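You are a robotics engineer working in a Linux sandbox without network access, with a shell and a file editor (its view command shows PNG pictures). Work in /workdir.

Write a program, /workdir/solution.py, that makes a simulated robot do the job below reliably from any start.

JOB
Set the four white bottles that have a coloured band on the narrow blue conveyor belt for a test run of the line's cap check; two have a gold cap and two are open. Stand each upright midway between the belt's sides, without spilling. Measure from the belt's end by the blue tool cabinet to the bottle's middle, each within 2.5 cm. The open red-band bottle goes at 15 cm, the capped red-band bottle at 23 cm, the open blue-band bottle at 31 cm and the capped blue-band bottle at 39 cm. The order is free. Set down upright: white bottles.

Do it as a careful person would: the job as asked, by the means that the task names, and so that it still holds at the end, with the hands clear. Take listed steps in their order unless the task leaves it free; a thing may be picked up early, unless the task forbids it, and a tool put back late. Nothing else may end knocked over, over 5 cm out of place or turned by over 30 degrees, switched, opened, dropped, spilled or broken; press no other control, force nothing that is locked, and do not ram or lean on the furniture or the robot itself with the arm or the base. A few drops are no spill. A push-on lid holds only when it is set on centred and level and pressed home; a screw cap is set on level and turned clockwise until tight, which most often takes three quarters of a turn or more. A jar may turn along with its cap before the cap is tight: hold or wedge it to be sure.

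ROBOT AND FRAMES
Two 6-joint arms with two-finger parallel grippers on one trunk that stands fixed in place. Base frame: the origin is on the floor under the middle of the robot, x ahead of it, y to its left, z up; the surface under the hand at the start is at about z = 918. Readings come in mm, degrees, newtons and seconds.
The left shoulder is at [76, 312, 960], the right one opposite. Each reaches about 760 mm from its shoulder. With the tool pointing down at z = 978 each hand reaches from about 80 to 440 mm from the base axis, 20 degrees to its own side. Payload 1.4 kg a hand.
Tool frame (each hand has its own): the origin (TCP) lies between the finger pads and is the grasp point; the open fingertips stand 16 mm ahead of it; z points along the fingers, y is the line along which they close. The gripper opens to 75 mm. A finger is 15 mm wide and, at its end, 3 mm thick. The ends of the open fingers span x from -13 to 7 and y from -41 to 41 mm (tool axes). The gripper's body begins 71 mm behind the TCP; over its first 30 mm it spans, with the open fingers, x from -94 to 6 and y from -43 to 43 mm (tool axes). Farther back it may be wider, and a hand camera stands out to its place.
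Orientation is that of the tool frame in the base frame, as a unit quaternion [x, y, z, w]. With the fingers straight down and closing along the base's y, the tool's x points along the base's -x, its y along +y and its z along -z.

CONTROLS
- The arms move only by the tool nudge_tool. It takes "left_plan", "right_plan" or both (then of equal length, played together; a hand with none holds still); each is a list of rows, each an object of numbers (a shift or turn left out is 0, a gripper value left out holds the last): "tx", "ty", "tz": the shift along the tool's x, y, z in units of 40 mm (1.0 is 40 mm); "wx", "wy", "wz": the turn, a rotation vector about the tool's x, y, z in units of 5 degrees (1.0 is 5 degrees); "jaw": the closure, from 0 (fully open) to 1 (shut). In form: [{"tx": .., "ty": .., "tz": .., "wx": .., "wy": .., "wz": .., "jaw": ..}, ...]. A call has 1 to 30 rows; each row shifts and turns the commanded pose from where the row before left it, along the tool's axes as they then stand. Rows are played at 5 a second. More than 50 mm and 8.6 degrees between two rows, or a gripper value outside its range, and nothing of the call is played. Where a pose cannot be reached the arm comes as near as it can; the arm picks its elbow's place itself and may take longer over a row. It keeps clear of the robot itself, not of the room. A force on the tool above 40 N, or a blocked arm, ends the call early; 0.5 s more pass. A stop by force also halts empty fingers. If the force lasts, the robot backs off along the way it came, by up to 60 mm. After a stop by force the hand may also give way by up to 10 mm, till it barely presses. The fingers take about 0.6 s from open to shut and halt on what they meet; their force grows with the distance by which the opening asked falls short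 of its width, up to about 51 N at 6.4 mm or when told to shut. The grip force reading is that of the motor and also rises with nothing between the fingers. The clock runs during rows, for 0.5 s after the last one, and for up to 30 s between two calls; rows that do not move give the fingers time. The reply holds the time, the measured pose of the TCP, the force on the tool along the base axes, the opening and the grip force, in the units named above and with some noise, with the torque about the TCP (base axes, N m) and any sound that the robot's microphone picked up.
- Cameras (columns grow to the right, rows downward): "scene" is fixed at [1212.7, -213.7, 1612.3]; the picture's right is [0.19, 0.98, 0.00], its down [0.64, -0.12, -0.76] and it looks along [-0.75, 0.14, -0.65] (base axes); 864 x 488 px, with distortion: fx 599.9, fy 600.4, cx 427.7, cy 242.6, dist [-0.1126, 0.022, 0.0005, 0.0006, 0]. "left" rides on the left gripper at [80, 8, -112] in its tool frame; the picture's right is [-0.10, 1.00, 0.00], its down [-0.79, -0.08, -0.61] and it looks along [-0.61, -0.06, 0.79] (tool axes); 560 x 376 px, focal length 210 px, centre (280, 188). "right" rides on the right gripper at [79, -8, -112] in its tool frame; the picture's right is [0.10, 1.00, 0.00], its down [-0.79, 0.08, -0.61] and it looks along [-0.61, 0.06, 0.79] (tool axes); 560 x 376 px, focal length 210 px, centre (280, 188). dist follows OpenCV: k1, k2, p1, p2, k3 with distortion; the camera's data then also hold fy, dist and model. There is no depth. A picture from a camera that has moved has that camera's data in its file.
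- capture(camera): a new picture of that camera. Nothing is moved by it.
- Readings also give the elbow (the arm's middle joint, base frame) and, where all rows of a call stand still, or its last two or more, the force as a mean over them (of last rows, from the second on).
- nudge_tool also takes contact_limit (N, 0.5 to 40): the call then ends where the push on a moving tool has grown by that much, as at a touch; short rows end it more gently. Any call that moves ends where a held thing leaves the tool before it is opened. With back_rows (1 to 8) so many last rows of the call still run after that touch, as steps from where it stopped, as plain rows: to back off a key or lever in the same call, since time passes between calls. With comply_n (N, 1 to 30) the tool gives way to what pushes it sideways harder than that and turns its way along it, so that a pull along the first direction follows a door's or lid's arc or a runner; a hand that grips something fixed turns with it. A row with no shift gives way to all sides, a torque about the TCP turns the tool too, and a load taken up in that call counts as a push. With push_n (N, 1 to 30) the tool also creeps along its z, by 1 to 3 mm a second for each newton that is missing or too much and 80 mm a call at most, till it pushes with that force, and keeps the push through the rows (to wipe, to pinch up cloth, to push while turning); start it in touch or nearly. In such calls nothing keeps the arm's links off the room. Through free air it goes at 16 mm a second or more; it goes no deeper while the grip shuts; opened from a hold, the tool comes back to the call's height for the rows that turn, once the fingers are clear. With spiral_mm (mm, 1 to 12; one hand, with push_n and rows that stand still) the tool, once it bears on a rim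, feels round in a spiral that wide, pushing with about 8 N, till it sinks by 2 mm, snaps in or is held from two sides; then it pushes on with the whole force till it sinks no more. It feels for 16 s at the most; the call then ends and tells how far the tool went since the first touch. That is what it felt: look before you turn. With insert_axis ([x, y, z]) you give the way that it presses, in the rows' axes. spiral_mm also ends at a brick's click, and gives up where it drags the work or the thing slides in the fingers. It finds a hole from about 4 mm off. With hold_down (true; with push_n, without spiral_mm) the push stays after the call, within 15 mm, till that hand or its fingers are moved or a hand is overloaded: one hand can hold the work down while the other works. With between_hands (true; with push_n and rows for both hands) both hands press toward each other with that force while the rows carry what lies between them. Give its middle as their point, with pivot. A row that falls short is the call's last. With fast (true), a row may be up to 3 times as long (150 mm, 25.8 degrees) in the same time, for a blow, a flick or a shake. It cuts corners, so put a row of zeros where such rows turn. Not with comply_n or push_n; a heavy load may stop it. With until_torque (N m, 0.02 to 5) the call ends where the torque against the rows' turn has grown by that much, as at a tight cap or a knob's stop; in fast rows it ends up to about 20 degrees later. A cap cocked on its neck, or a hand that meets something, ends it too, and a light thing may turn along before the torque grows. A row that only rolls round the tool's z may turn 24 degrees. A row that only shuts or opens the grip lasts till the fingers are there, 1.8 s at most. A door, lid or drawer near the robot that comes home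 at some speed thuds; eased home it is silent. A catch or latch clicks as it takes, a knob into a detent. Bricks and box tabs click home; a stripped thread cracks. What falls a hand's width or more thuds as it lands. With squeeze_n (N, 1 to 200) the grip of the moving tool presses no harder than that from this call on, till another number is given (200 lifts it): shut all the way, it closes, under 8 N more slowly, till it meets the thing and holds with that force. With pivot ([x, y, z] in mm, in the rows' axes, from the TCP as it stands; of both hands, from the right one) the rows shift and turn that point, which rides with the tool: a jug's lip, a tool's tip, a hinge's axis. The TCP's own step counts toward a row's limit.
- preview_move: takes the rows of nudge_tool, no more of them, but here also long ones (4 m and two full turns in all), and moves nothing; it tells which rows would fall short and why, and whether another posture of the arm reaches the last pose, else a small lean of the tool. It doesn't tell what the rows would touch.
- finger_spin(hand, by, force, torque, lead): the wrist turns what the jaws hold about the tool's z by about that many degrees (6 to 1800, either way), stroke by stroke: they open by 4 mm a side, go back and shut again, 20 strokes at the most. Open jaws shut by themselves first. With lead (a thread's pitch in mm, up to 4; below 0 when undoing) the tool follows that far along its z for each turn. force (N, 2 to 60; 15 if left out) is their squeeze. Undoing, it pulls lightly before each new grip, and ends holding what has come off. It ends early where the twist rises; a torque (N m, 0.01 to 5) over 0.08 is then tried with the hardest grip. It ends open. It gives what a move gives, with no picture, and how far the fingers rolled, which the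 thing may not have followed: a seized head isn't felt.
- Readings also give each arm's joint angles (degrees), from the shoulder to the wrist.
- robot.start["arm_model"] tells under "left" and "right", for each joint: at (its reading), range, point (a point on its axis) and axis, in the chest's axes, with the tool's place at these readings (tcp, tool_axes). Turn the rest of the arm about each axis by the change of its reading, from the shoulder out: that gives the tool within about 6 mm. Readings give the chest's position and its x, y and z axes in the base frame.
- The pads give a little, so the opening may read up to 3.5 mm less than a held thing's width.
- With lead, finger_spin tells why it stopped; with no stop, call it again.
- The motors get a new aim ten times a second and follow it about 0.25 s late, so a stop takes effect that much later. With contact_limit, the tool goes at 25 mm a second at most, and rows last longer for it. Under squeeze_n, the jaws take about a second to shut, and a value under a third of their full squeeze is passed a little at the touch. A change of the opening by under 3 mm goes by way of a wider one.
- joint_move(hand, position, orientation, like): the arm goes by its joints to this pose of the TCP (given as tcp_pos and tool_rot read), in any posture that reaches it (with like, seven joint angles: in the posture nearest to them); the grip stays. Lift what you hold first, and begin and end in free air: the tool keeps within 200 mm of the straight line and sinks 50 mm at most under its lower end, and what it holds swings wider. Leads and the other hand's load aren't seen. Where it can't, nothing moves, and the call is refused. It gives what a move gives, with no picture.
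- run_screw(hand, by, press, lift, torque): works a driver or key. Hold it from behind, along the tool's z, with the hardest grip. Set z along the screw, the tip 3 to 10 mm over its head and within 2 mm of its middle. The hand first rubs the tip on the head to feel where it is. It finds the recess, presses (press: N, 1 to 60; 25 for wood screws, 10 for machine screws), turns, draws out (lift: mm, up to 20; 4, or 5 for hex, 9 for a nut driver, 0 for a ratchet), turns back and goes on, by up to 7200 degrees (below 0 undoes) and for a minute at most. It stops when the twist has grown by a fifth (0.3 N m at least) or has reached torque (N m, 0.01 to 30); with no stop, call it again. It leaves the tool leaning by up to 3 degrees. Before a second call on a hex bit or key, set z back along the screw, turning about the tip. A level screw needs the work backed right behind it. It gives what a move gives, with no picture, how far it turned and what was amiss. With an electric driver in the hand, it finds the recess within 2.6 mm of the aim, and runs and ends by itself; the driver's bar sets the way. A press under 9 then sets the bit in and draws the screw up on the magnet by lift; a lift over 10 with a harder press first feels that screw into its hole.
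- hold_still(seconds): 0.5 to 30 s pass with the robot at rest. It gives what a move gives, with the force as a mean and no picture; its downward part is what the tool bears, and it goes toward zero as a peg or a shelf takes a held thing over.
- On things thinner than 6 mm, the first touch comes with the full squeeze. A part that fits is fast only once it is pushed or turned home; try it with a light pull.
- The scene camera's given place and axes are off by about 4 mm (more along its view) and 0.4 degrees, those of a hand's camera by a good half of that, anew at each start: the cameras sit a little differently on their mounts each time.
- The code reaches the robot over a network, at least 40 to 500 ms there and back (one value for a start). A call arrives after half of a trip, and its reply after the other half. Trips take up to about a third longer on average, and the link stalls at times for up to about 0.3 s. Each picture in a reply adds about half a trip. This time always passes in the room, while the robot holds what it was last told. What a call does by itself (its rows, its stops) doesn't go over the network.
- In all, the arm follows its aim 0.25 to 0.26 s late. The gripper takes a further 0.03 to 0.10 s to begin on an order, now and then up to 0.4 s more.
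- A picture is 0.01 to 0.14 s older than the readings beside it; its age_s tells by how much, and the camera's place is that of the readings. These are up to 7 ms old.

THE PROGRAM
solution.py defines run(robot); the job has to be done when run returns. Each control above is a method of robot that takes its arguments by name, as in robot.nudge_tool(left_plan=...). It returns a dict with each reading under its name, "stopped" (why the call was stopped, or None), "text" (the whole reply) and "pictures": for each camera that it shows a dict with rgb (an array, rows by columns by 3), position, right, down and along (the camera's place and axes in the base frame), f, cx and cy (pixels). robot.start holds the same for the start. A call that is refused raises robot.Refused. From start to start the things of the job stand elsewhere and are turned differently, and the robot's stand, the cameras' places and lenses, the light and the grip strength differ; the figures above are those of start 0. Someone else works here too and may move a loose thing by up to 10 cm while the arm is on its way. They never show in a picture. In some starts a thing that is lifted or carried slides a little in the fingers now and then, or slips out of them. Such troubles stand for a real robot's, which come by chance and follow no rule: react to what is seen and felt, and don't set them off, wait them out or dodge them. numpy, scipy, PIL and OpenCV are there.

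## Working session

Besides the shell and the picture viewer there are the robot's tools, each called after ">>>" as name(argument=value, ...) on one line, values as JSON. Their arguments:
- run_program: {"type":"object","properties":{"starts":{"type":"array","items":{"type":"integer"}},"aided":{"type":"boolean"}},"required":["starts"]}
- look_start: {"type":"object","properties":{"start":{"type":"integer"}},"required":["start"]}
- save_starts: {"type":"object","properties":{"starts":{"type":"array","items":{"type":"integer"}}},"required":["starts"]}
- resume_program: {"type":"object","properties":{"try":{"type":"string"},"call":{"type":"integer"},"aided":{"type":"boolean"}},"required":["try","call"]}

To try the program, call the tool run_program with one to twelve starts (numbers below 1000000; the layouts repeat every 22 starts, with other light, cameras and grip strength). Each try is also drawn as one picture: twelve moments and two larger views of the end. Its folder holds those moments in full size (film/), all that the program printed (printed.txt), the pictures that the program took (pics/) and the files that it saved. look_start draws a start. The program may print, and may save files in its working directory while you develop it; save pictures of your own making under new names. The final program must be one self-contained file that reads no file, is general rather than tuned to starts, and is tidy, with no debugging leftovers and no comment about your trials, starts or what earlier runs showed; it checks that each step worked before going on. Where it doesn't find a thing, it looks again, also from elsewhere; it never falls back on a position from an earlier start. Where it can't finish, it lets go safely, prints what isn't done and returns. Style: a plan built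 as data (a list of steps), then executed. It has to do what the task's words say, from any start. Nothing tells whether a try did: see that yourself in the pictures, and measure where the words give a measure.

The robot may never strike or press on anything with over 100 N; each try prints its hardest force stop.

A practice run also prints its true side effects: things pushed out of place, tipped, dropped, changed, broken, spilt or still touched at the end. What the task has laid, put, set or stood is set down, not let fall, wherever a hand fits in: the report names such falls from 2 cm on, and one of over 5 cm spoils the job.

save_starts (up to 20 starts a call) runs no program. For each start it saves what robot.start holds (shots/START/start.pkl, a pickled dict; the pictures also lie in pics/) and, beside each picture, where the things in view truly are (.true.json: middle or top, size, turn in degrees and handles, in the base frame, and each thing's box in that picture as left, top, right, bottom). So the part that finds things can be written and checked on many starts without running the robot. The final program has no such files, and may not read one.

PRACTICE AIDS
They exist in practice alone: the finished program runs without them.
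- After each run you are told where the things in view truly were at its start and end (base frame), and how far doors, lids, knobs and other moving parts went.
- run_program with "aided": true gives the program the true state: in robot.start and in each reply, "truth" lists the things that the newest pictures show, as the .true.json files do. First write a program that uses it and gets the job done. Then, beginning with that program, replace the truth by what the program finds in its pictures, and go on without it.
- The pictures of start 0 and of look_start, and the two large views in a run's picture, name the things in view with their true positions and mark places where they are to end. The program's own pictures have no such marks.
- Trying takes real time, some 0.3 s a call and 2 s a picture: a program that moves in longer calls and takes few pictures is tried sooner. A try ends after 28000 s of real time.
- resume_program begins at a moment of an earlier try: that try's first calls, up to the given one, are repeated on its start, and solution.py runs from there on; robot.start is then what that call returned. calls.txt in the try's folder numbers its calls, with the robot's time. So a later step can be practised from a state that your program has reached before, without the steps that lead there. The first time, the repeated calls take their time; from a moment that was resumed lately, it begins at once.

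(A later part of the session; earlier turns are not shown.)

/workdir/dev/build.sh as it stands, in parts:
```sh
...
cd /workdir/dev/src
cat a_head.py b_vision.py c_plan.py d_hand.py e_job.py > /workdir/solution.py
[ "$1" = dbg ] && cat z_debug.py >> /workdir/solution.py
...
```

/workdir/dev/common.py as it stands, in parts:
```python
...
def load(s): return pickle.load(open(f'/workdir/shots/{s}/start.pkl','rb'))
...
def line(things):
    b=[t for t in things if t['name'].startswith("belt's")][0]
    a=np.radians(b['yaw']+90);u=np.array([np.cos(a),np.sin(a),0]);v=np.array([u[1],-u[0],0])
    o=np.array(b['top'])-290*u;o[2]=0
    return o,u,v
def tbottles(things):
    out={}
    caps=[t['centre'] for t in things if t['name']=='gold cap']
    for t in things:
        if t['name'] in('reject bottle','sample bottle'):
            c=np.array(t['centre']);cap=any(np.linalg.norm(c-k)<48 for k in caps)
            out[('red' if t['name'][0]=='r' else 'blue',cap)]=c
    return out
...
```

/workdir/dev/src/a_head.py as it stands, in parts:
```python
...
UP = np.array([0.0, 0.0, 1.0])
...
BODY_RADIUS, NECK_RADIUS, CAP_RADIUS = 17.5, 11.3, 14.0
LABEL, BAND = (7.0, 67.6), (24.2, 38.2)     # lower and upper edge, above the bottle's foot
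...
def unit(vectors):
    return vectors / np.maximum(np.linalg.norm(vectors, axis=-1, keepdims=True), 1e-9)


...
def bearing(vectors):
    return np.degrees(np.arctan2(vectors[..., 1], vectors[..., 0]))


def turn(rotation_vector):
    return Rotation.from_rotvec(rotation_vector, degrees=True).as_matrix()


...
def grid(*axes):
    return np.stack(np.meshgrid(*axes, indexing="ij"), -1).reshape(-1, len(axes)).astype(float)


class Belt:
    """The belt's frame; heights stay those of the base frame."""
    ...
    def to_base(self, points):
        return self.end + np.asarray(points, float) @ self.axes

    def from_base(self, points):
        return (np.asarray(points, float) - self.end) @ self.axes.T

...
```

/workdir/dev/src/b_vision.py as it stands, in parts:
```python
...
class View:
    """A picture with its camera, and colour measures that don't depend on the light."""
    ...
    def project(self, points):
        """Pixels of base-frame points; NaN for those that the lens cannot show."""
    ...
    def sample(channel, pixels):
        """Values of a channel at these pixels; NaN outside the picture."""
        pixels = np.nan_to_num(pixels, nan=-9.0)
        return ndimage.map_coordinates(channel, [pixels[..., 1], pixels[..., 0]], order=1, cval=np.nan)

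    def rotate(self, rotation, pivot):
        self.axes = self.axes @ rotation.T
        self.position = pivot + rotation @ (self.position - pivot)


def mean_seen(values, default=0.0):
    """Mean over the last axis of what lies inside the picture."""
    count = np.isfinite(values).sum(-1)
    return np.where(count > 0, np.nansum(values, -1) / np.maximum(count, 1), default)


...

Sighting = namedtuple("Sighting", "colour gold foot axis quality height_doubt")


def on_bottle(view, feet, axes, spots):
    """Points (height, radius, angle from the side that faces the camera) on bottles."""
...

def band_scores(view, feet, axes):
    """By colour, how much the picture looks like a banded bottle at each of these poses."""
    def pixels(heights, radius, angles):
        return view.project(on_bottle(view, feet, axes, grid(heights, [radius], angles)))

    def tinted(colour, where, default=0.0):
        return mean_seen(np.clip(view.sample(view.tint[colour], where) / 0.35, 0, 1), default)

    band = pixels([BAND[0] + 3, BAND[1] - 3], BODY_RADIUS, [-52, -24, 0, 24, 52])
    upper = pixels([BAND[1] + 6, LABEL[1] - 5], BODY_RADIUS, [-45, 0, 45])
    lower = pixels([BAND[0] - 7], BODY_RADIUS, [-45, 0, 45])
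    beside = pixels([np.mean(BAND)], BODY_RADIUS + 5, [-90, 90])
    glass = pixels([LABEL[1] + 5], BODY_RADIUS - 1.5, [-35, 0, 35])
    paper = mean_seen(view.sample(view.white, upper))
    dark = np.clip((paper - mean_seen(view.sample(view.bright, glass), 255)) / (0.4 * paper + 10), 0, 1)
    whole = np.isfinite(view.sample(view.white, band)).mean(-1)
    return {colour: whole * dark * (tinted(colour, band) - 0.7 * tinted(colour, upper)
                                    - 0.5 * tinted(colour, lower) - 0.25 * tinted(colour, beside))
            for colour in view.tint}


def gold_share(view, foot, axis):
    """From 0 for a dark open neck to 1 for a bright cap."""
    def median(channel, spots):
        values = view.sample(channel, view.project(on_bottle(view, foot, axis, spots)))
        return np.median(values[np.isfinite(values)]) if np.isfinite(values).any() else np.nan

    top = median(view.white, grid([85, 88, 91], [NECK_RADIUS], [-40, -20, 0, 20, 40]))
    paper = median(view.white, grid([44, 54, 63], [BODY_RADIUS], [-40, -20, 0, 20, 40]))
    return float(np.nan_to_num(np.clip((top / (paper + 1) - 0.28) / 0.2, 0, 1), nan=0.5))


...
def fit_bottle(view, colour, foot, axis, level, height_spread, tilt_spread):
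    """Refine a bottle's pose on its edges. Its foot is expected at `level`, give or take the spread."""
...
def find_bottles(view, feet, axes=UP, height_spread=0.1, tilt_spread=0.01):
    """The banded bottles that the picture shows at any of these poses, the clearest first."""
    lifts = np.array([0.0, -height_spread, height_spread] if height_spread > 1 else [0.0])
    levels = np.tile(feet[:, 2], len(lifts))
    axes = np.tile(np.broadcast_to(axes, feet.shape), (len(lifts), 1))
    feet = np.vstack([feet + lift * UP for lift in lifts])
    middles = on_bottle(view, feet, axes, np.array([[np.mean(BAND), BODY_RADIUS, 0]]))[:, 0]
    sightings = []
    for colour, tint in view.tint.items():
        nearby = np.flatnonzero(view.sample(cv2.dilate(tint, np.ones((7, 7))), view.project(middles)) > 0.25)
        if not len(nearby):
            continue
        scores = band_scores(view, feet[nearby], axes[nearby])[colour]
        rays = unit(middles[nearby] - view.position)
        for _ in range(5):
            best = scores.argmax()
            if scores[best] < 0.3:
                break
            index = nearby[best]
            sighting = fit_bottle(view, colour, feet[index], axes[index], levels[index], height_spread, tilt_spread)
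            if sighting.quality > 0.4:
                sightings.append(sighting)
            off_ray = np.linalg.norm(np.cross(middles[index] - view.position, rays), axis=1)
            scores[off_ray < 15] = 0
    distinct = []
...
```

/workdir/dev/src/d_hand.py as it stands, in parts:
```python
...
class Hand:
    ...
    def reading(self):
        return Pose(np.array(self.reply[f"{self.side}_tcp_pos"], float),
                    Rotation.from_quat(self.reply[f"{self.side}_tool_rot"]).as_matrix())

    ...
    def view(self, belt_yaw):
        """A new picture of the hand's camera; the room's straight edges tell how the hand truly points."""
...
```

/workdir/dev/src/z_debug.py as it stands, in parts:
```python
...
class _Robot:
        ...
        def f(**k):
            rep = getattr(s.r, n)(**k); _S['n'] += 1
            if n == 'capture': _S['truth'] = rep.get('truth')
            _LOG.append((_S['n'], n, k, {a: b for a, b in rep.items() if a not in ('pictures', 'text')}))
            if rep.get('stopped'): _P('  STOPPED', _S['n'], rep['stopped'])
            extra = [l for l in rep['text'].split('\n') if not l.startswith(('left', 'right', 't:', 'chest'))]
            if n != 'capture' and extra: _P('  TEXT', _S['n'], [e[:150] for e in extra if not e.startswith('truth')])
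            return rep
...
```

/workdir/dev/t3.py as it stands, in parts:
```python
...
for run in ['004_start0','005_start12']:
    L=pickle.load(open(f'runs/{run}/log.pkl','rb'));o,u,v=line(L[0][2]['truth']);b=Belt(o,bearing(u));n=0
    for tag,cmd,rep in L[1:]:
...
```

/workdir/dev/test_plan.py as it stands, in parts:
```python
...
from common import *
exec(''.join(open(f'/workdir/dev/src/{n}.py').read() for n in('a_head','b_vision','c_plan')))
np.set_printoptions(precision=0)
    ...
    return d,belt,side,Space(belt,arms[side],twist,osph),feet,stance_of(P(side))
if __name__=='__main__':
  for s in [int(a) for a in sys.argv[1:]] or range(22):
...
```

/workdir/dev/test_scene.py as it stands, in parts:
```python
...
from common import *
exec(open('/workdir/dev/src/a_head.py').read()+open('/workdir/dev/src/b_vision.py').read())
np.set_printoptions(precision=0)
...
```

View /workdir/runs/006_start0/film.png

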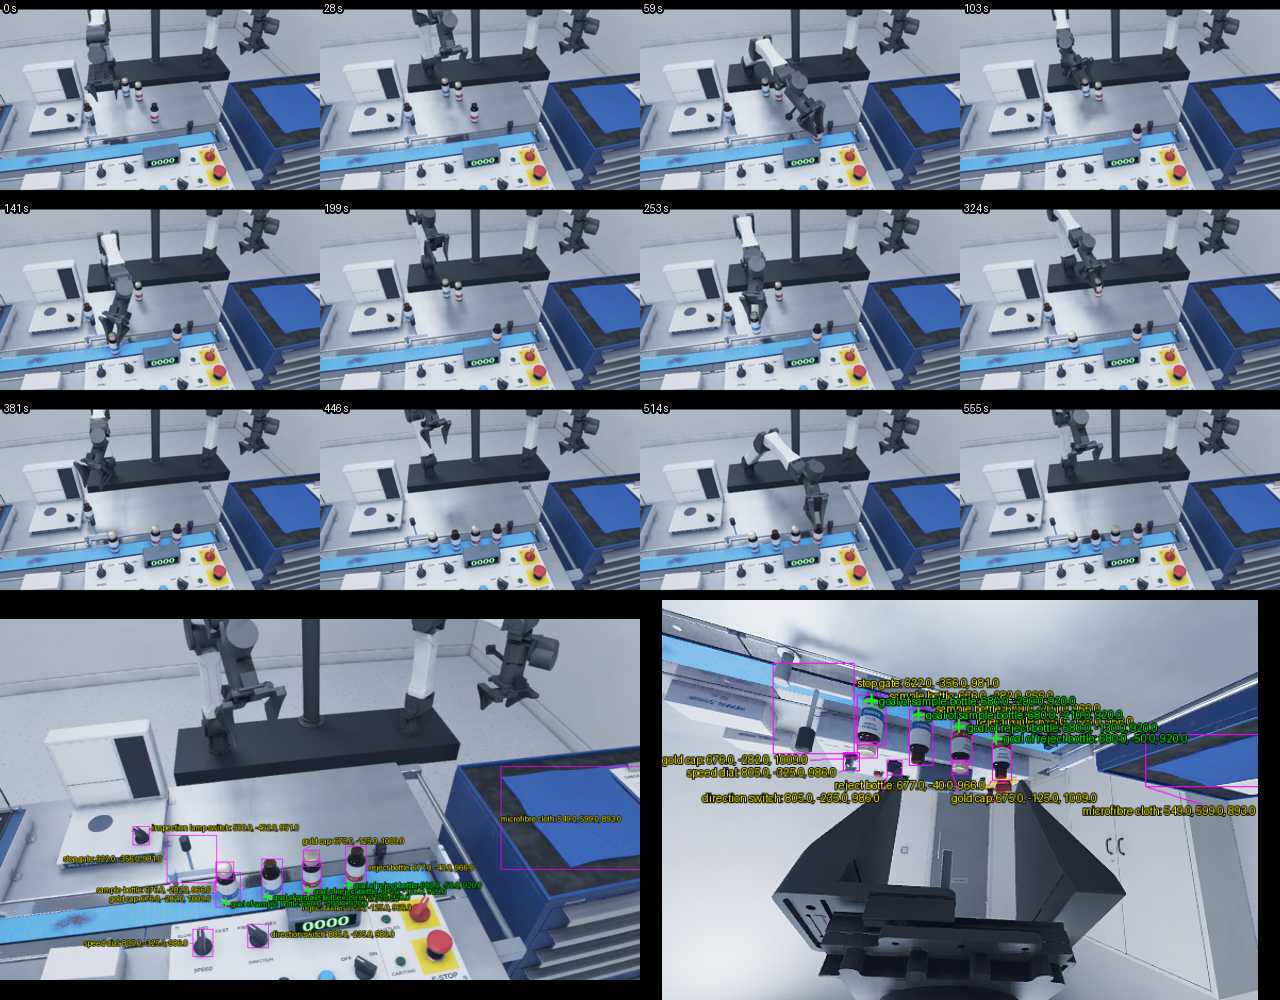

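```bash
cd /workdir && f=runs/006_start0/trace.txt; grep -n -B9 -A3 SETBACK $f | cut -c1-250; echo ......; grep -n -A22 "== measure_belt" $f | grep -v drive | tail -62 | cut -c1-280; grep TEXT $f | head
```

```text
165-check_grip foot_t [49.   0.4 25.9] h 55.3 pitch 31.1 axis [-0.6  0. ] at [384.  -3. 920.] e[-1.8  2.4 -0.7] tilt1
166-  fit_belt (np.float64(0.2), np.True_, array([675.6, 104.8]), np.float64(-90.31))
167-drive #104 t152.1 at [384.8  -2.4 991.7] [-27.8  31.9] lag [ 0.1  5.1 -5.9] [ 0.4  1.4 -0.7] gap 34.4 foot [383.    1.  936.5]
168-drive #105 t153.9 at [385.3  -5.4 975.5] [-28.  31.] lag [-0.5  2.2 -9.6] [ 0.2  1.2 -0.5] gap 34.4 foot [383.3  -3.1 920.2]
169-drive #106 t155.4 at [386.1  -6.3 975.3] [-27.8  30.4] lag [-0.  -0.3 -5.8] [-0.1  0.7 -0.3] gap 34.4 foot [384.   -4.6 920. ]
170-drive #107 t156.8 at [386.2  -5.8 975.2] [-28.   29.9] lag [ 0.1  0.2 -1.9] [-0.1  0.2  0.1] gap 34.4 foot [384.1  -4.7 919.9]
171-drive #108 t158.2 at [386.3  -6.7 975.1] [-28.   29.2] lag [ 0.2 -0.7  2. ] [-0.2 -0.5  0.4] gap 34.4 foot [384.2  -6.4 919.8]
172-drive #109 t159.8 at [385.2  -5.  975.5] [-27.8  29.7] lag [-0.9  1.  -6.2] [-0.2 -0.1  0. ] gap 34.4 foot [383.2  -4.1 920.2]
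173-view #110 twist [-0.  -0.6  3.6] herr 0.8
174:!! SETBACK the capped blue-band bottle isn't seen in the fingers
175-== find_belt
176-== free_hand
177-drive #111 t162.8 at [ 386.    -0.1 1007.1] [-27.7  30.9] lag [-0.1  5.9 -7.4] [-0.2  1.2 -0.4] gap 34.4 foot [384.7   2.4 951.8]
--
448-view #288 twist [ 0.3 -0.2  3.1] herr -0.5
449-check_grip foot_t [79.6  2.3 34.3] h 86.7 pitch 23.7 axis [-1.6 -0.6] at [303.3  -2.8 920.6] e[-2.  -0.  -0.1] tilt2
450-  fit_belt (np.float64(-0.6), np.True_, array([676.5, 104.3]), np.float64(-90.32))
451-== release
452-drive #290 t432.1 at [ 304.3   40.9 1039.4] [-2.9 21. ] lag [ 1.7 -0.6 -2.6] [ 0.1  0.5 -0.6] gap 60.3
453-view #291 twist [ 0.4 -0.5  3.3] herr 0.0
454-standing_bottles #291 ro [144.3  -2.7 918.9] q1.0 g0.0 d0.1 e[-4.  -0.4 -0.8] | rc [227.    0.2 918.7] q1.0 g1.0 d0.1 e[-2.4 -0.  -1. ] | bc [385.3   0.1 918.4] q0.8 g1.0 d0.1 e[-1.1  1.7 -1.3]
455-view #292 twist [ 0.5 -0.4  3.2] herr -1.3
456-standing_bottles #292 ro [144.5  -2.7 920.1] q1.0 g0.0 d0.1 e[-3.8 -0.4  0.4] | rc [227.    0.3 919.9] q1.0 g1.0 d0.1 e[-2.3  0.1  0.2] | bc [385.2   0.3 919.8] q0.8 g1.0 d0.1 e[-1.1  1.9  0.1]
457:!! SETBACK the open blue-band bottle isn't where it was
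458-== find_belt
459-== free_hand
460-drive #293 t434.9 at [ 304.4   41.8 1077.7] [-3.  21.3] lag [ 1.8  0.3 -8.9] [-0.   0.9 -0.5] gap 60.3
......
15:== measure_belt
19-view #13 twist [ 0.7 -0.9  3. ] herr -0.1
20-standing_bottles #13 ro [212.8 138.5 918.3] q0.9 g0.0 d1.1 e[ 1.3 -1.2  0.6]
21-  fit_belt (np.float64(4.2), np.True_, array([681.7, 102.7]), np.float64(-90.31))
22-  end -2.1 True [681.7 104.8]
25-view #16 twist [ 0.3 -0.9  2.9] herr 0.1
26-standing_bottles #16 ro [212.4 135.6 917.8] q0.9 g0.0 d1.2 e[0.9 0.  0.1]
27-  fit_belt (np.float64(2.5), np.True_, array([679.2, 102.7]), np.float64(-90.31))
28-  end -2.0 True [679.2 104.7]
29-== approach ro (59.0, 2.0) [ 546.9 -109.2  977.    -8.5   27.5] [680.  -44.1 979.   34.4  27.5] [150.  -0. 920.]
32-standing_bottles #19 rc [264.4 280.7 918. ] q1.0 g1.0 d0.1 e[ 1.1 -3.1  0.3] | ro [215.4 128.6 918. ] q1.0 g0.0 d0.1 e[ 1.9 -4.4  0.3] | bc [322.6 322.9 918. ] q1.0 g1.0 d0.1 e[ 1.1 -2.6  0.3] | bo [489.8 177.8 918. ] q0.7 g0.0 d0.1 e[ 2.  -2.7  0.3]
33-view #20 twist [ 0.  -0.6  3.3] herr -0.0
34-standing_bottles #20 ro [213.9 133.6 918.8] q0.9 g0.0 d0.4 e[0.4 0.6 1.1]
37-== grasp
--
218:== measure_belt
222-view #143 twist [ 0.7 -1.   3.2] herr 0.6
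223-standing_bottles #143 
224-  fit_belt (np.float64(-5.1), np.True_, array([680.6, 104.8]), np.float64(-90.31))
225-  end -1.0 True [680.6 105.8]
228-view #146 twist [ 0.3 -0.9  3. ] herr 0.6
229-standing_bottles #146 ro [150.2   1.2 919.6] q1.0 g0.0 d1.6 e[ 1.4 -0.6 -0.1]
230-  fit_belt (np.float64(2.3), np.True_, array([678.3, 104.8]), np.float64(-90.31))
231-  end 2.0 True [678.3 102.8]
232-== approach bc (59.0, 2.0) [ 361.  -213.8  977.    45.7   32.5] [ 678.  -280.6  979.   -28.1   32.5] [384.  -0. 920.]
235-standing_bottles #149 rc [264.5 280.5 918. ] q1.0 g1.0 d0.1 e[ 1.6 -2.4  0.3] | bc [321.3 315.3 918. ] q1.0 g1.0 d0.1 e[ 1.3 -2.3  0.3] | ro [151.2  -5.  920. ] q0.9 g0.0 d0.1 e[ 2.9 -4.5  0.3] | bo [489.8 177.6 918. ] q0.7 g0.0 d0.1 e[ 2.5 -2.1  0.3]
236-view #150 twist [ 1.2 -0.7  2.4] herr 0.5
237-standing_bottles #150 ro [145.1 -11.3 919.9] q1.0 g0.0 d1.2 e[ -3.3 -10.8   0.2] | bc [318.9 316.2 918. ] q1.0 g1.0 d0.5 e[-1.1 -1.4  0.3] | bo [489.1 178.7 918.1] q0.8 g0.0 d0.4 e[ 1.8 -0.9  0.4]
240-== grasp
--
469:== measure_belt
473-view #304 twist [ 0.6 -1.   3. ] herr -1.0
474-standing_bottles #304 bc [389.2  -1.7 921.7] q1.0 g1.0 d1.1 e[ 2.9 -0.1  2. ] | rc [231.2  -3.9 920.4] q1.0 g1.0 d1.5 e[ 1.9 -4.2  0.7] | bo [307.2  -3.5 922.5] q1.0 g0.0 d1.3 e[1.9 0.7 2.8]
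475-  fit_belt (np.float64(-5.2), np.True_, array([681.8, 104.3]), np.float64(-90.32))
476-  end -1.1 True [681.8 105.4]
479-view #307 twist [ 0.3 -0.9  2.9] herr 0.1
480-standing_bottles #307 bc [389.6   5.1 920.3] q1.0 g1.0 d1.3 e[3.2 1.4 0.6] | bo [307.3   2.2 920.3] q1.0 g0.0 d1.5 e[2.  1.1 0.6] | rc [232.1   5.2 920.1] q0.9 g1.0 d1.6 e[ 2.8 -0.3  0.4]
481-  fit_belt (np.float64(2.9), np.True_, array([678.8, 104.3]), np.float64(-90.31))
482-  end 2.0 True [678.8 102.3]
483-== approach ro (85.0, 0.0) [ 686.3  -44.9 1005.    -7.9   17.5] [ 678.   -40.2 1005.    -1.2   17.5] [144.   0. 920.]
487-standing_bottles #311 bc [387.3  -6.4 920. ] q1.0 g1.0 d0.1 e[ 1.4 -7.1  0.3] | bo [305.8  -9.2 920. ] q1.0 g0.0 d0.1 e[ 0.9 -7.3  0.3] | ro [148.9  -8.3 920. ] q0.9 g0.0 d0.1 e[ 1.  -8.3  0.3] | rc [230.3  -5.6 920. ] q0.9 g1.0 d0.1 e[ 1.4 -8.2  0.3]
488-view #312 twist [ 0.6 -0.6  3.2] herr 0.3
489-standing_bottles #312 
--
574:== measure_belt
578-view #374 twist [ 0.7 -1.   3.1] herr 0.9
579-standing_bottles #374 bc [388.8  -1.9 919.7] q1.0 g1.0 d1.1 e[ 3.   0.1 -0. ] | bo [306.8  -4.5 920.1] q1.0 g0.0 d1.3 e[1.9 0.1 0.4] | rc [231.   -1.  920.4] q1.0 g1.0 d1.4 e[ 2.1 -0.8  0.7]
580-  fit_belt (np.float64(-4.5), np.True_, array([680.6, 103.8]), np.float64(-90.31))
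581-  end -0.0 True [680.6 103.9]
584-view #377 twist [ 0.4 -0.8  2.9] herr 0.9
585-standing_bottles #377 bc [389.6   3.9 919.7] q1.0 g1.0 d1.3 e[3.8 1.4 0. ] | rc [232.2   4.2 919.6] q1.0 g1.0 d1.6 e[ 3.3 -0.1 -0.1] | bo [307.6   1.  919.7] q1.0 g0.0 d1.5 e[ 2.8  1.1 -0. ] | ro [145.8   0.7 918.5] q0.9 g0.0 d1.7 e[ 1.9 -2.1 -1.2]
586-  fit_belt (np.float64(2.0), np.True_, array([678.6, 103.8]), np.float64(-90.31))
587-  end 2.1 True [678.6 101.8]
```

```bash
cd /workdir && ls runs/006_start0/pics | head -8 && cat runs/006_start0/pics/008_right.json && python - <<'EOF'
import cv2,numpy as np
ims=[cv2.imread(f'/workdir/runs/006_start0/pics/{n:03d}_right.png')[::-1,::-1] for n in (110,143,291,304,312,307)]
cv2.imwrite('/workdir/dev/v.png',np.vstack([np.hstack(ims[i:i+2]) for i in (0,2,4)]))
EOF
```

```text
000_left.json
000_left.png
000_right.json
000_right.png
000_scene.json
000_scene.png
001_scene.json
001_scene.pngcat: runs/006_start0/pics/008_right.json: No such file or directory
```

View /workdir/dev/v.png

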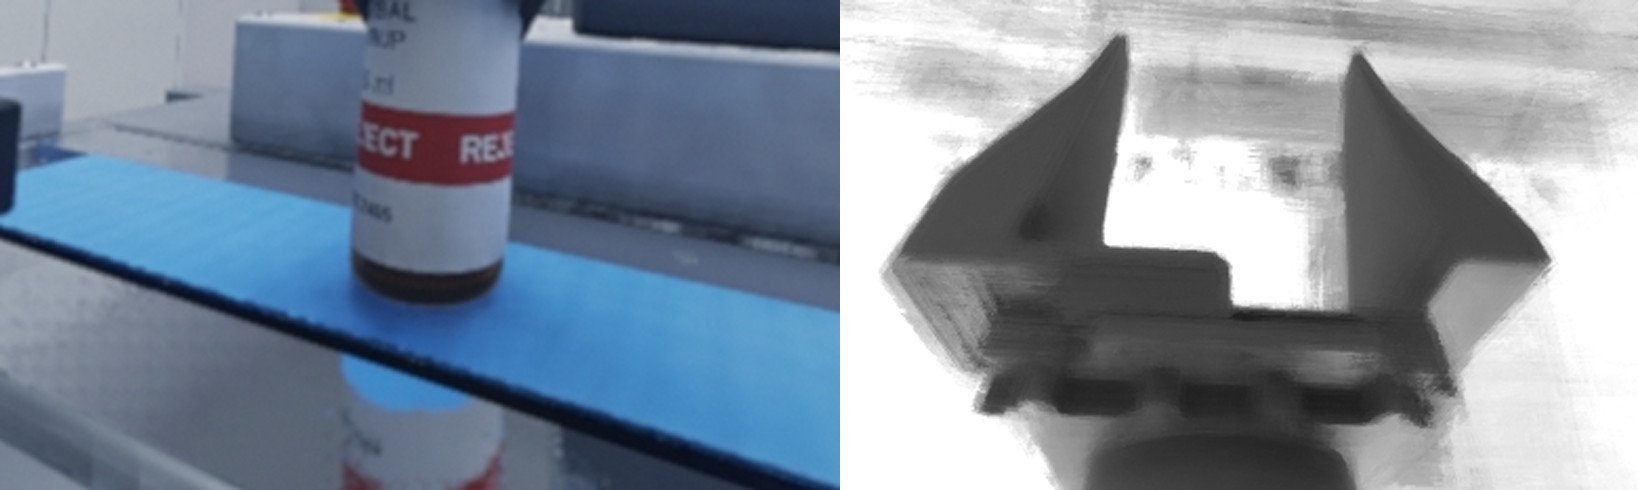

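```bash
cd /workdir && ls runs/006_start0/pics | grep png | tr '\n' ' ' | cut -c1-900; echo; head -12 runs/006_start0/calls.txt | cut -c1-150; sed -n 108,112p runs/006_start0/calls.txt | cut -c1-150; ls runs/006_start0/pics | grep png | wc -l; cat runs/006_start0/pics/$(ls runs/006_start0/pics | grep right.json | sed -n 3p)
```

```text
000_left.png 000_right.png 000_scene.png 001_scene.png 002_scene.png 009_right.png 010_scene.png 015_right.png 018_right.png 022_scene.png 023_right.png 026_right.png 029_right.png 032_right.png 036_scene.png 037_right.png 039_right.png 042_right.png 044_right.png 047_right.png 058_right.png 062_right.png 072_right.png 073_scene.png 076_scene.png 077_right.png 080_right.png 083_right.png 085_right.png 089_scene.png 090_right.png 092_right.png 095_right.png 097_right.png 100_right.png 102_right.png 104_right.png 114_right.png 122_right.png 130_right.png 134_right.png 136_right.png 138_right.png 141_right.png 144_right.png 146_right.png 162_right.png 163_scene.png 167_right.png 170_right.png 174_scene.png 175_right.png 178_right.png 180_right.png 182_right.png 186_scene.png 187_right.png 189_right.png 191_right.png 193_right.png 196_right.png 198_right.png 200_right.png 208_right.png 221_r

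1 0.1 s capture
2 0.9 s capture
3 3.8 s nudge_tool
4 5.2 s nudge_tool
5 7.4 s nudge_tool
6 9.4 s nudge_tool
7 11.8 s nudge_tool
8 11.9 s capture
9 13.0 s capture
10 15.3 s nudge_tool
11 17.5 s nudge_tool
12 19.5 s nudge_tool
108 158.2 s nudge_tool
109 159.8 s nudge_tool
110 159.8 s capture
111 162.8 s nudge_tool
112 165.9 s nudge_tool
121
{"position": [317.2, -194.0, 1158.7], "right": [-0.5312, 0.8427, -0.0874], "down": [0.1498, 0.195, 0.9693], "along": [0.8339, 0.5017, -0.2298], "f": 209.9, "cx": 280.0, "cy": 188.0, "age_s": 0.024}
```

```bash
cd /workdir && cat > dev/replay.py <<'EOF'
import sys,re,glob,os,time;sys.path.insert(0,'/workdir/dev')
from common import *
exec(''.join(open(f'/workdir/dev/src/{n}.py').read() for n in('a_head','b_vision','c_plan')))
def frames(run):
    """yields n, camera, picture dict, corrected View maker, truth, last reply"""
    run=glob.glob(f'/workdir/runs/{run}*')[0]
    L=pickle.load(open(run+'/log.pkl','rb'))
    pics=[p for p in sorted(glob.glob(run+'/pics/*.png')) if not os.path.basename(p).startswith('000')]
    tw={int(m[1]):(np.array(m[2].split(),float),float(m[3])) for m in re.finditer(r'view #(\d+) twist \[(.*?)\] herr (\S+)',open(run+'/trace.txt').read())}
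    out={};i=0;last=None
    for n,name,k,rep in L:
        if name!='capture': last=rep;continue
        p=pics[i];i+=1;cam=k['camera'];assert cam in p
        out[n]=dict(n=n,cam=cam,path=p,truth=rep.get('truth'),last=last,tw=tw.get(n))
    return out
def view_of(f):
    pic=json.load(open(f['path'][:-4]+'.json'));pic['rgb']=cv2.imread(f['path'])[...,::-1].copy();v=View(pic)
    if f['tw']:
        pos=np.array(f['last'][f['cam']+'_tcp_pos']);R=Rotation.from_quat(f['last'][f['cam']+'_tool_rot']).as_matrix()
        v.rotate(R@turn(f['tw'][0])@R.T,pos);v.position-=f['tw'][1]*UP
    return v
def sheet(run,ns,out='/workdir/dev/v.png',cols=2):
    F=frames(run);ims=[]
    for n in ns:
        im=cv2.imread(F[n]['path'])
        im=cv2.resize(im,(560,376)) if F[n]['cam']=='scene' else im[::-1,::-1].copy()
        cv2.putText(im,str(n),(5,370),0,.6,(0,255,255),2);ims.append(im)
    while len(ims)%cols: ims.append(ims[0]*0)
    cv2.imwrite(out,np.vstack([np.hstack(ims[i:i+cols]) for i in range(0,len(ims),cols)]))
if __name__=='__main__': sheet(sys.argv[1],[int(a) for a in sys.argv[2:]],cols=3 if len(sys.argv)>6 else 2)
EOF
python dev/replay.py 006 110 143 291 304 312 307
```

```text
(no output)
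```

View /workdir/dev/v.png

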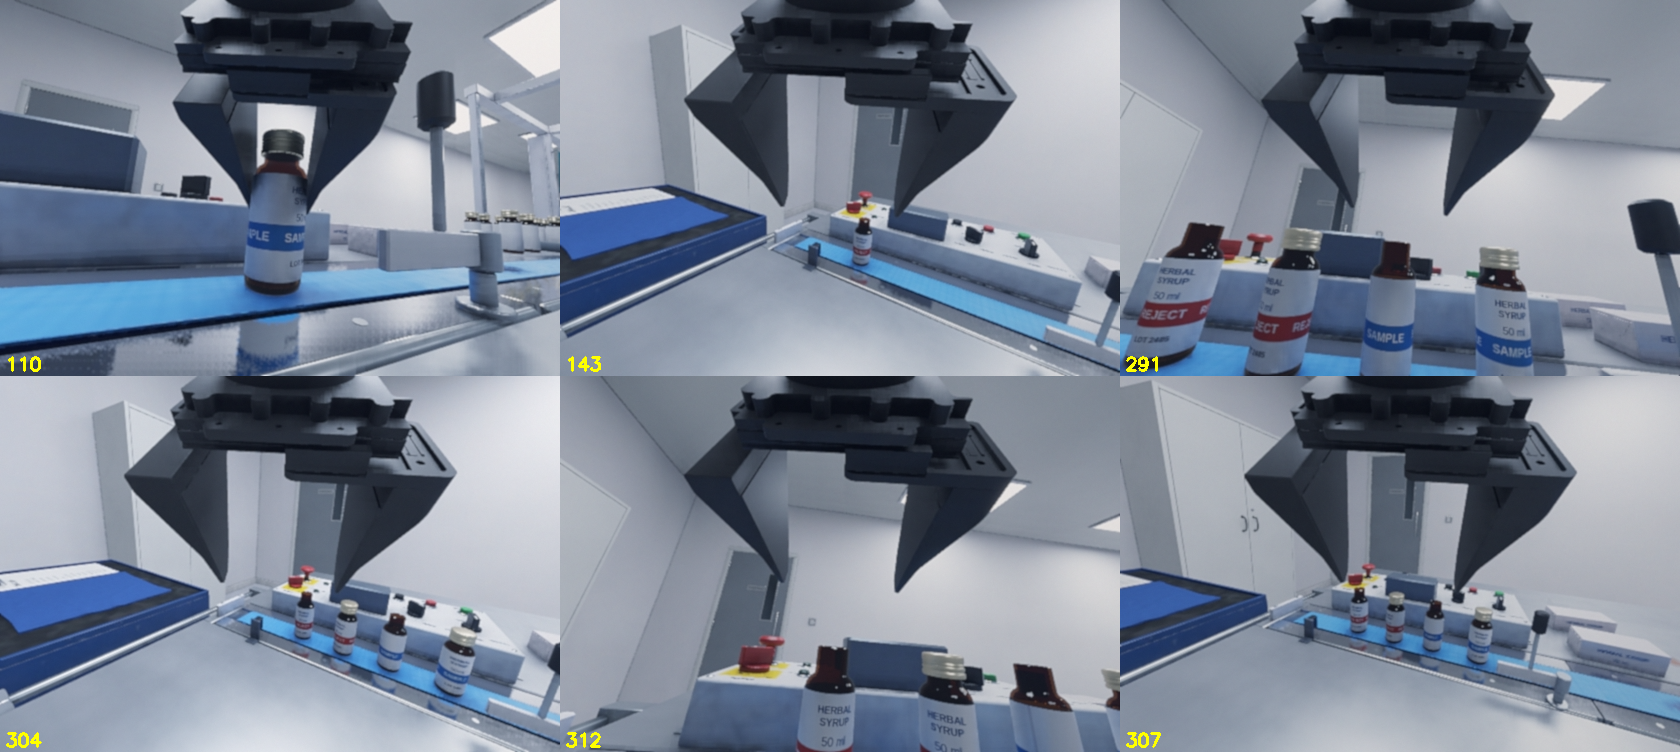

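```bash
cd /workdir && cat > dev/t5.py <<'EOF'
import sys;sys.path.insert(0,'/workdir/dev')
from replay import *
np.set_printoptions(precision=2)
F=frames('006')
def comps(view,feet,colour):
    def pixels(heights, radius, angles): return view.project(on_bottle(view, feet, UP, grid(heights, [radius], angles)))
    T=lambda w:mean_seen(view.sample(view.tint[colour],w))
    band = pixels([BAND[0] + 3, BAND[1] - 3], BODY_RADIUS, [-52, -24, 0, 24, 52])
    upper = pixels([BAND[1] + 6, LABEL[1] - 5], BODY_RADIUS, [-45, 0, 45])
    lower = pixels([BAND[0] - 7], BODY_RADIUS, [-45, 0, 45])
    beside = pixels([np.mean(BAND)], BODY_RADIUS + 5, [-90, 90])
    glass = pixels([LABEL[1] + 5], BODY_RADIUS - 1.5, [-35, 0, 35])
    return np.array([T(band),T(upper),T(lower),T(beside),mean_seen(view.sample(view.white, upper)),mean_seen(view.sample(view.bright, glass)),mean_seen(view.sample(view.white, glass)),mean_seen(view.sample(view.white, band))])
for n in (110,143,291,304,307,20,25,8):
    f=F[n];v=view_of(f)
    for t in f['truth']:
        if t['name'] in('reject bottle','sample bottle'):
            c='red' if t['name'][0]=='r' else 'blue';foot=np.array(t['centre'])-46.3*UP
            g=fit_bottle(v,c,foot,UP,foot[2],5,.01)
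            print(n,c,comps(v,g.foot,c)[:,0],band_scores(v,g.foot,UP)[c],'q',round(g.quality,2),round(g.gold,1),(g.foot-foot).round())
EOF
python dev/t5.py
```

```text
110 blue [0. 0. 0. 0. 0. 0. 0. 0.] [0.] q 0.0 0.5 [0. 0. 0.]
110 blue [ 0.61  0.17  0.15  0.2  80.17 66.48 39.01 27.74] [0.1] q 0.87 1.0 [-2.  2. -1.]
110 red [0. 0. 0. 0. 0. 0. 0. 0.] [0.] q 0.0 0.5 [0. 0. 0.]
110 red [0. 0. 0. 0. 0. 0. 0. 0.] [0.] q 0.0 0.5 [0. 0. 0.]
143 blue [0. 0. 0. 0. 0. 0. 0. 0.] [0.] q 0.0 0.5 [0. 0. 0.]
143 blue [0. 0. 0. 0. 0. 0. 0. 0.] [0.] q 0.0 0.5 [0. 0. 0.]
143 red [0. 0. 0. 0. 0. 0. 0. 0.] [0.] q 0.0 0.5 [0. 0. 0.]
143 red [  0.11  -0.16  -0.2   -0.22 119.71  64.15  54.99  60.04] [0.31] q 1.0 0.2 [ 3. -1.  0.]
291 blue [  0.63   0.13   0.22   0.3  112.38  36.56  27.12  25.88] [0.2] q 0.77 0.0 [-1.  2. -1.]
291 blue [  0.63   0.12   0.29   0.25 121.44  34.65  24.24  27.05] [0.16] q 0.75 1.0 [-2.  1. -1.]
291 red [  0.37  -0.13  -0.22  -0.3  111.57  37.38  30.87  33.01] [0.96] q 1.0 1.0 [ 0.  2. -1.]
291 red [  0.4   -0.11  -0.25  -0.23 131.58  51.72  44.68  38.3 ] [1.] q 1.0 0.0 [ 1.  4. -1.]
304 blue [  0.49   0.1    0.17   0.21 139.78  37.4   32.02  49.13] [0.39] q 0.98 0.0 [-0. -2.  3.]
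304 blue [  0.52   0.11   0.19   0.22 140.61  43.47  37.1   46.3 ] [0.36] q 1.0 1.0 [ 0. -3.  2.]
304 red [  0.19  -0.1   -0.18  -0.21 133.96  66.68  61.32  60.49] [0.54] q 0.98 1.0 [ 4. -2.  1.]
304 red [  0.1   -0.16  -0.21  -0.22 123.95  67.69  58.33  60.72] [0.29] q 0.97 0.0 [6. 1. 0.]
307 blue [  0.47   0.12   0.19   0.23 116.12  46.5   42.34  43.08] [0.32] q 0.97 0.0 [-1. -2.  1.]
307 blue [  0.47   0.11   0.17   0.22 125.69  52.07  47.89  46.21] [0.39] q 0.98 1.0 [-1. -3.  1.]
307 red [  0.12  -0.14  -0.19  -0.22 105.67  49.71  42.64  49.41] [0.35] q 0.95 1.0 [ 0. -3.  0.]
307 red [  0.1   -0.15  -0.21  -0.23 116.19  58.52  51.05  58.09] [0.3] q 0.97 0.0 [ 3. -0. -1.]
20 blue [ -0.01   0.     0.06  -0.03   0.     0.     0.   191.2 ] [-0.] q 0.03 0.5 [  8. -11.  -4.]
20 blue [0. 0. 0. 0. 0. 0. 0. 0.] [0.] q 0.0 0.5 [0. 0. 0.]
20 red [0. 0. 0. 0. 0. 0. 0. 0.] [0.] q 0.0 0.5 [ 1.  1. -0.]
20 red [  0.37  -0.09  -0.14  -0.03 131.1   36.26  26.03  44.73] [0.95] q 0.95 0.0 [-1. -0.  1.]
25 blue [0. 0. 0. 0. 0. 0. 0. 0.] [0.] q 0.0 0.5 [0. 0. 0.]
25 blue [0. 0. 0. 0. 0. 0. 0. 0.] [0.] q 0.0 0.5 [0. 0. 0.]
25 red [0. 0. 0. 0. 0. 0. 0. 0.] [0.] q 0.0 0.5 [0. 0. 0.]
25 red [  0.41  -0.12  -0.13  -0.19 104.25  64.9   50.74  35.17] [0.76] q 0.97 0.3 [-0. -1. -0.]
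8 blue [  0.42   0.06   0.11  -0.02 131.06  39.22  32.64  48.18] [0.72] q 0.87 0.0 [ 3. -4. -0.]
8 blue [  0.43   0.04   0.08   0.   138.37  50.44  45.48  52.43] [0.77] q 0.88 1.0 [ 1. -1.  1.]
8 red [  0.23  -0.07  -0.09  -0.01 126.76  45.34  39.61  57.42] [0.67] q 0.87 1.0 [ 3. -1. -0.]
8 red [  0.2   -0.06   0.01  -0.01 132.03  60.37  51.64  70.44] [0.51] q 0.8 0.0 [ 8. -0. -1.]
```

```bash
cd /workdir && python - <<'EOF'
s=open('dev/src/b_vision.py').read()
old=s[s.index('def band_scores('):s.index('def gold_share(')]
new='''def band_scores(view, colour, feet, axes):
    """How much the picture looks like a bottle with a band of this colour at each of these poses."""
    def pixels(heights, radius, angles):
        return view.project(on_bottle(view, feet, axes, grid(heights, [radius], angles)))

    def tint(where):
        return mean_seen(view.sample(view.tint[colour], where))

    def darker_than_paper(where):
        return np.clip((1 - mean_seen(view.sample(view.white, where), 255) / (paper + 1)) / 0.35, 0, 1)

    band = pixels([BAND[0] + 2.5, BAND[1] - 2.5], BODY_RADIUS, [-52, -24, 0, 24, 52])
    upper = pixels([BAND[1] + 4, LABEL[1] - 5], BODY_RADIUS, [-45, 0, 45])
    lower = pixels([BAND[0] - 5], BODY_RADIUS, [-45, 0, 45])
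    beside = pixels([np.mean(BAND)], BODY_RADIUS + 5, [-90, 90])
    glass = pixels([LABEL[1] + 5], BODY_RADIUS - 1.5, [-35, 0, 35])
    paper = mean_seen(view.sample(view.white, upper))
    contrast = tint(band) - 0.5 * tint(upper) - 0.35 * tint(lower) - 0.15 * tint(beside)
    return contrast * darker_than_paper(band) * darker_than_paper(glass) * np.isfinite(band).all((1, 2))


'''
s=s.replace(old,new)
s=s.replace("""view.project(middles)) > 0.25)""","""view.project(middles))
                                > LEAST_TINT[colour])""")
s=s.replace("scores = band_scores(view, feet[nearby], axes[nearby])[colour]","scores = band_scores(view, colour, feet[nearby], axes[nearby])")
s=s.replace("if scores[best] < 0.3:","if scores[best] < 0.13:")
s=s.replace('''Sighting = namedtuple("Sighting", "colour gold foot axis quality height_doubt")
''','''Sighting = namedtuple("Sighting", "colour gold foot axis quality height_doubt")
LEAST_TINT = {"red": 0.03, "blue": 0.22}                        # light in the shade is bluish
''')
open('dev/src/b_vision.py','w').write(s)
EOF
cat > dev/eval_det.py <<'EOF'
import sys;sys.path.insert(0,'/workdir/dev')
from replay import *
np.set_printoptions(precision=0)
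import collections
verbose='-v' in sys.argv
for run in [a for a in sys.argv[1:] if a[0]!='-']:
    F=frames(run);T0=None;stat=collections.Counter();t0=time.time();golds=[]
    for f in F.values():
        if any(t['name'].startswith("belt's") for t in f['truth']): o,u,v=line(f['truth']);break
    belt=Belt(o,bearing(u))
    places=grid(np.arange(-80,660,3),np.arange(-30,420,3),[918.]);places[np.abs(places[:,1])<28,2]=920;places=belt.to_base(places)
    for n,f in F.items():
        if f['cam']=='scene': continue
        view=view_of(f);tb=tbottles(f['truth']);gap=f['last'][f['cam']+'_finger_gap'];tcp=np.array(f['last'][f['cam']+'_tcp_pos'])
        S=[g for g in find_bottles(view,places,height_spread=5.) if g.quality>.55]
        allb=[(('red' if t['name'][0]=='r' else 'blue'),np.array(t['centre'])) for t in f['truth'] if t['name'] in('reject bottle','sample bottle')]
        caps=[t['centre'] for t in f['truth'] if t['name']=='gold cap']
        for c,ctr in allb:
            if gap<40 and np.linalg.norm(ctr-tcp)<60: continue
            px=view.project(np.array([ctr+[0,0,-25],ctr+[0,0,30]]))
            if not (np.isfinite(px).all() and (px>12).all() and (px<[548,370]).all()): continue
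            m=[g for g in S if g.colour==c and np.linalg.norm(g.foot[:2]-ctr[:2])<25]
            stat['hit' if m else 'miss']+=1
            if not m: print('  miss',n,c,belt.from_base(ctr),'px',px[0])
            else:
                capped=any(np.linalg.norm(ctr-k)<48 for k in caps)
                if np.linalg.norm(ctr[:2]-tcp[:2])>30 and abs(m[0].gold-capped)>.2: print('  gold',n,c,capped,round(m[0].gold,2),'px',px[0])
        for g in S:
            d=min([np.linalg.norm(g.foot[:2]-ctr[:2]) for c,ctr in allb if c==g.colour]+[999])
            heldray=gap<40 and np.linalg.norm(np.cross(tcp-view.position,unit(g.foot+50*UP-view.position)))<35
            if d>25 and not heldray: stat['false']+=1;print('  false',n,g.colour,belt.from_base(g.foot),round(g.quality,2),round(d))
    print(run,dict(stat),'%.0fs'%(time.time()-t0))
EOF
python dev/eval_det.py 006 & python dev/test_scene.py | awk '{print $1,$10, ($0 ~ /BAD/ ? $0 : "")}' | tr '\n' ';'; wait
```

```text
0 | ;1 | ;2 | ;3 | ;4 | ;5 | ;6 | ;7 | ;8 | ;9 | ;10 | ;11 | ;12 | 12 end 2 1 v -4 yaw 0.6 1 | 5 [-0.  2.]q1.0g1.0 [0. 2.]q1.0g0.0 [1. 2.]q1.0g1.0 [1. 1.]q0.9g0.0 BAD[ 2. 52.]q0.5g0.0 0.6s;13 | ;14 | ;15 | ;16 | ;17 | ;18 | 18 end -39 1 v -1 yaw -0.0 1 | 4 BAD[5. 5.]q1.0g1.0 [11.  5.]q1.0g1.0 BAD[3. 3.]q1.0g0.0 [14.  2.]q1.0g0.0 0.4s;19 | ;20 | ;21 | ;22 | ;23 | ;24 | ;25 | ;26 | ;27 | 27 end -5 1 v -1 yaw 0.2 1 | 5 [5. 1.]q1.0g0.0 [4. 3.]q1.0g1.0 [4. 2.]q1.0g1.0 [3. 1.]q0.9g0.0 BAD[45. 44.]q0.5g0.8 0.5s;28 | ;29 | ;30 | ;31 | 31 end -5 1 v 4 yaw -0.4 1 | 5 [5. 1.]q1.0g0.0 [4. 1.]q0.9g1.0 [4. 2.]q0.9g1.0 [4. 1.]q0.9g0.0 BAD[46. 48.]q0.6g0.0 0.6s;32 | ;33 | ;34 | ;35 | ;36 | ;37 | ;38 | ;39 | ;  gold 60 red False 0.61 px [279. 171.]
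  miss 65 red [257. 286. 964.] px [296. 105.]
  miss 68 red [257. 286. 964.] px [298. 105.]
  miss 70 red [257. 286. 964.] px [299. 131.]
  gold 70 red False 0.87 px [248. 150.]
  false 70 blue [325. 134. 908.] 0.57 165
  miss 72 red [257. 286. 964.] px [300. 139.]
  gold 72 red False 0.47 px [249. 153.]
  miss 76 red [257. 286. 964.] px [298. 120.]
  miss 78 red [257. 286. 964.] px [302. 106.]
  miss 117 red [144.   2. 966.] px [306. 137.]
  gold 119 red True 0.12 px [328. 125.]
  miss 119 red [144.   2. 966.] px [303. 151.]
  miss 122 red [144.   2. 966.] px [304. 144.]
  gold 124 red True 0.09 px [332. 123.]
  miss 124 red [144.   2. 966.] px [305. 149.]
  miss 150 red [257. 286. 964.] px [296. 100.]
  miss 153 red [257. 286. 964.] px [292. 103.]
  miss 155 red [257. 286. 964.] px [291. 129.]
  gold 155 red False 0.64 px [220. 146.]
  miss 157 red [257. 286. 964.] px [291. 135.]
  gold 157 red False 1.0 px [222. 150.]
  miss 161 red [257. 286. 964.] px [290. 116.]
  miss 163 red [257. 286. 964.] px [293. 101.]
  gold 202 blue False 1.0 px [197. 150.]
  gold 202 red False 0.77 px [278. 170.]
  miss 210 red [144.   2. 966.] px [270. 147.]
  miss 212 red [144.   2. 966.] px [269. 159.]
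  miss 215 red [144.   2. 966.] px [268. 165.]
  miss 219 red [144.   2. 966.] px [269. 162.]
  miss 221 red [144.   2. 966.] px [272. 148.]
  miss 223 red [144.   2. 966.] px [286. 142.]
  miss 225 red [144.   2. 966.] px [310. 129.]
  gold 250 blue False 1.0 px [198. 152.]
  gold 250 red False 1.0 px [254. 164.]
  gold 250 red False 0.54 px [279. 170.]
  miss 274 blue [382.   4. 966.] px [280.  67.]
  miss 299 blue [301.   1. 966.] px [227. 155.]
  gold 299 blue False 1.0 px [196. 147.]
  gold 299 red False 1.0 px [253. 160.]
  gold 299 red False 0.59 px [277. 167.]
  gold 323 blue False 0.22 px [31. 46.]
  gold 369 blue False 0.75 px [229. 159.]
  gold 369 blue False 1.0 px [199. 152.]
  gold 369 red False 1.0 px [255. 164.]
006 {'hit': 157, 'miss': 25, 'false': 1} 40s
```

```bash
cd /workdir && python - <<'EOF'
import sys;sys.path.insert(0,'dev')
from replay import *
F=frames('006');ims=[]
for n in (202,250,369,157,119,304):
    im=cv2.imread(F[n]['path'])[90:220,170:370][::-1,::-1] if n!=304 else cv2.imread(F[n]['path'])[60:190,70:270][::-1,::-1]
    im=cv2.resize(im,None,fx=3,fy=3,interpolation=cv2.INTER_CUBIC);cv2.putText(im,str(n),(5,370),0,.7,(0,255,255),2);ims.append(im)
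cv2.imwrite('dev/v.png',np.vstack([np.hstack(ims[:3]),np.hstack(ims[3:])]))
EOF
```

```text
(no output)
```

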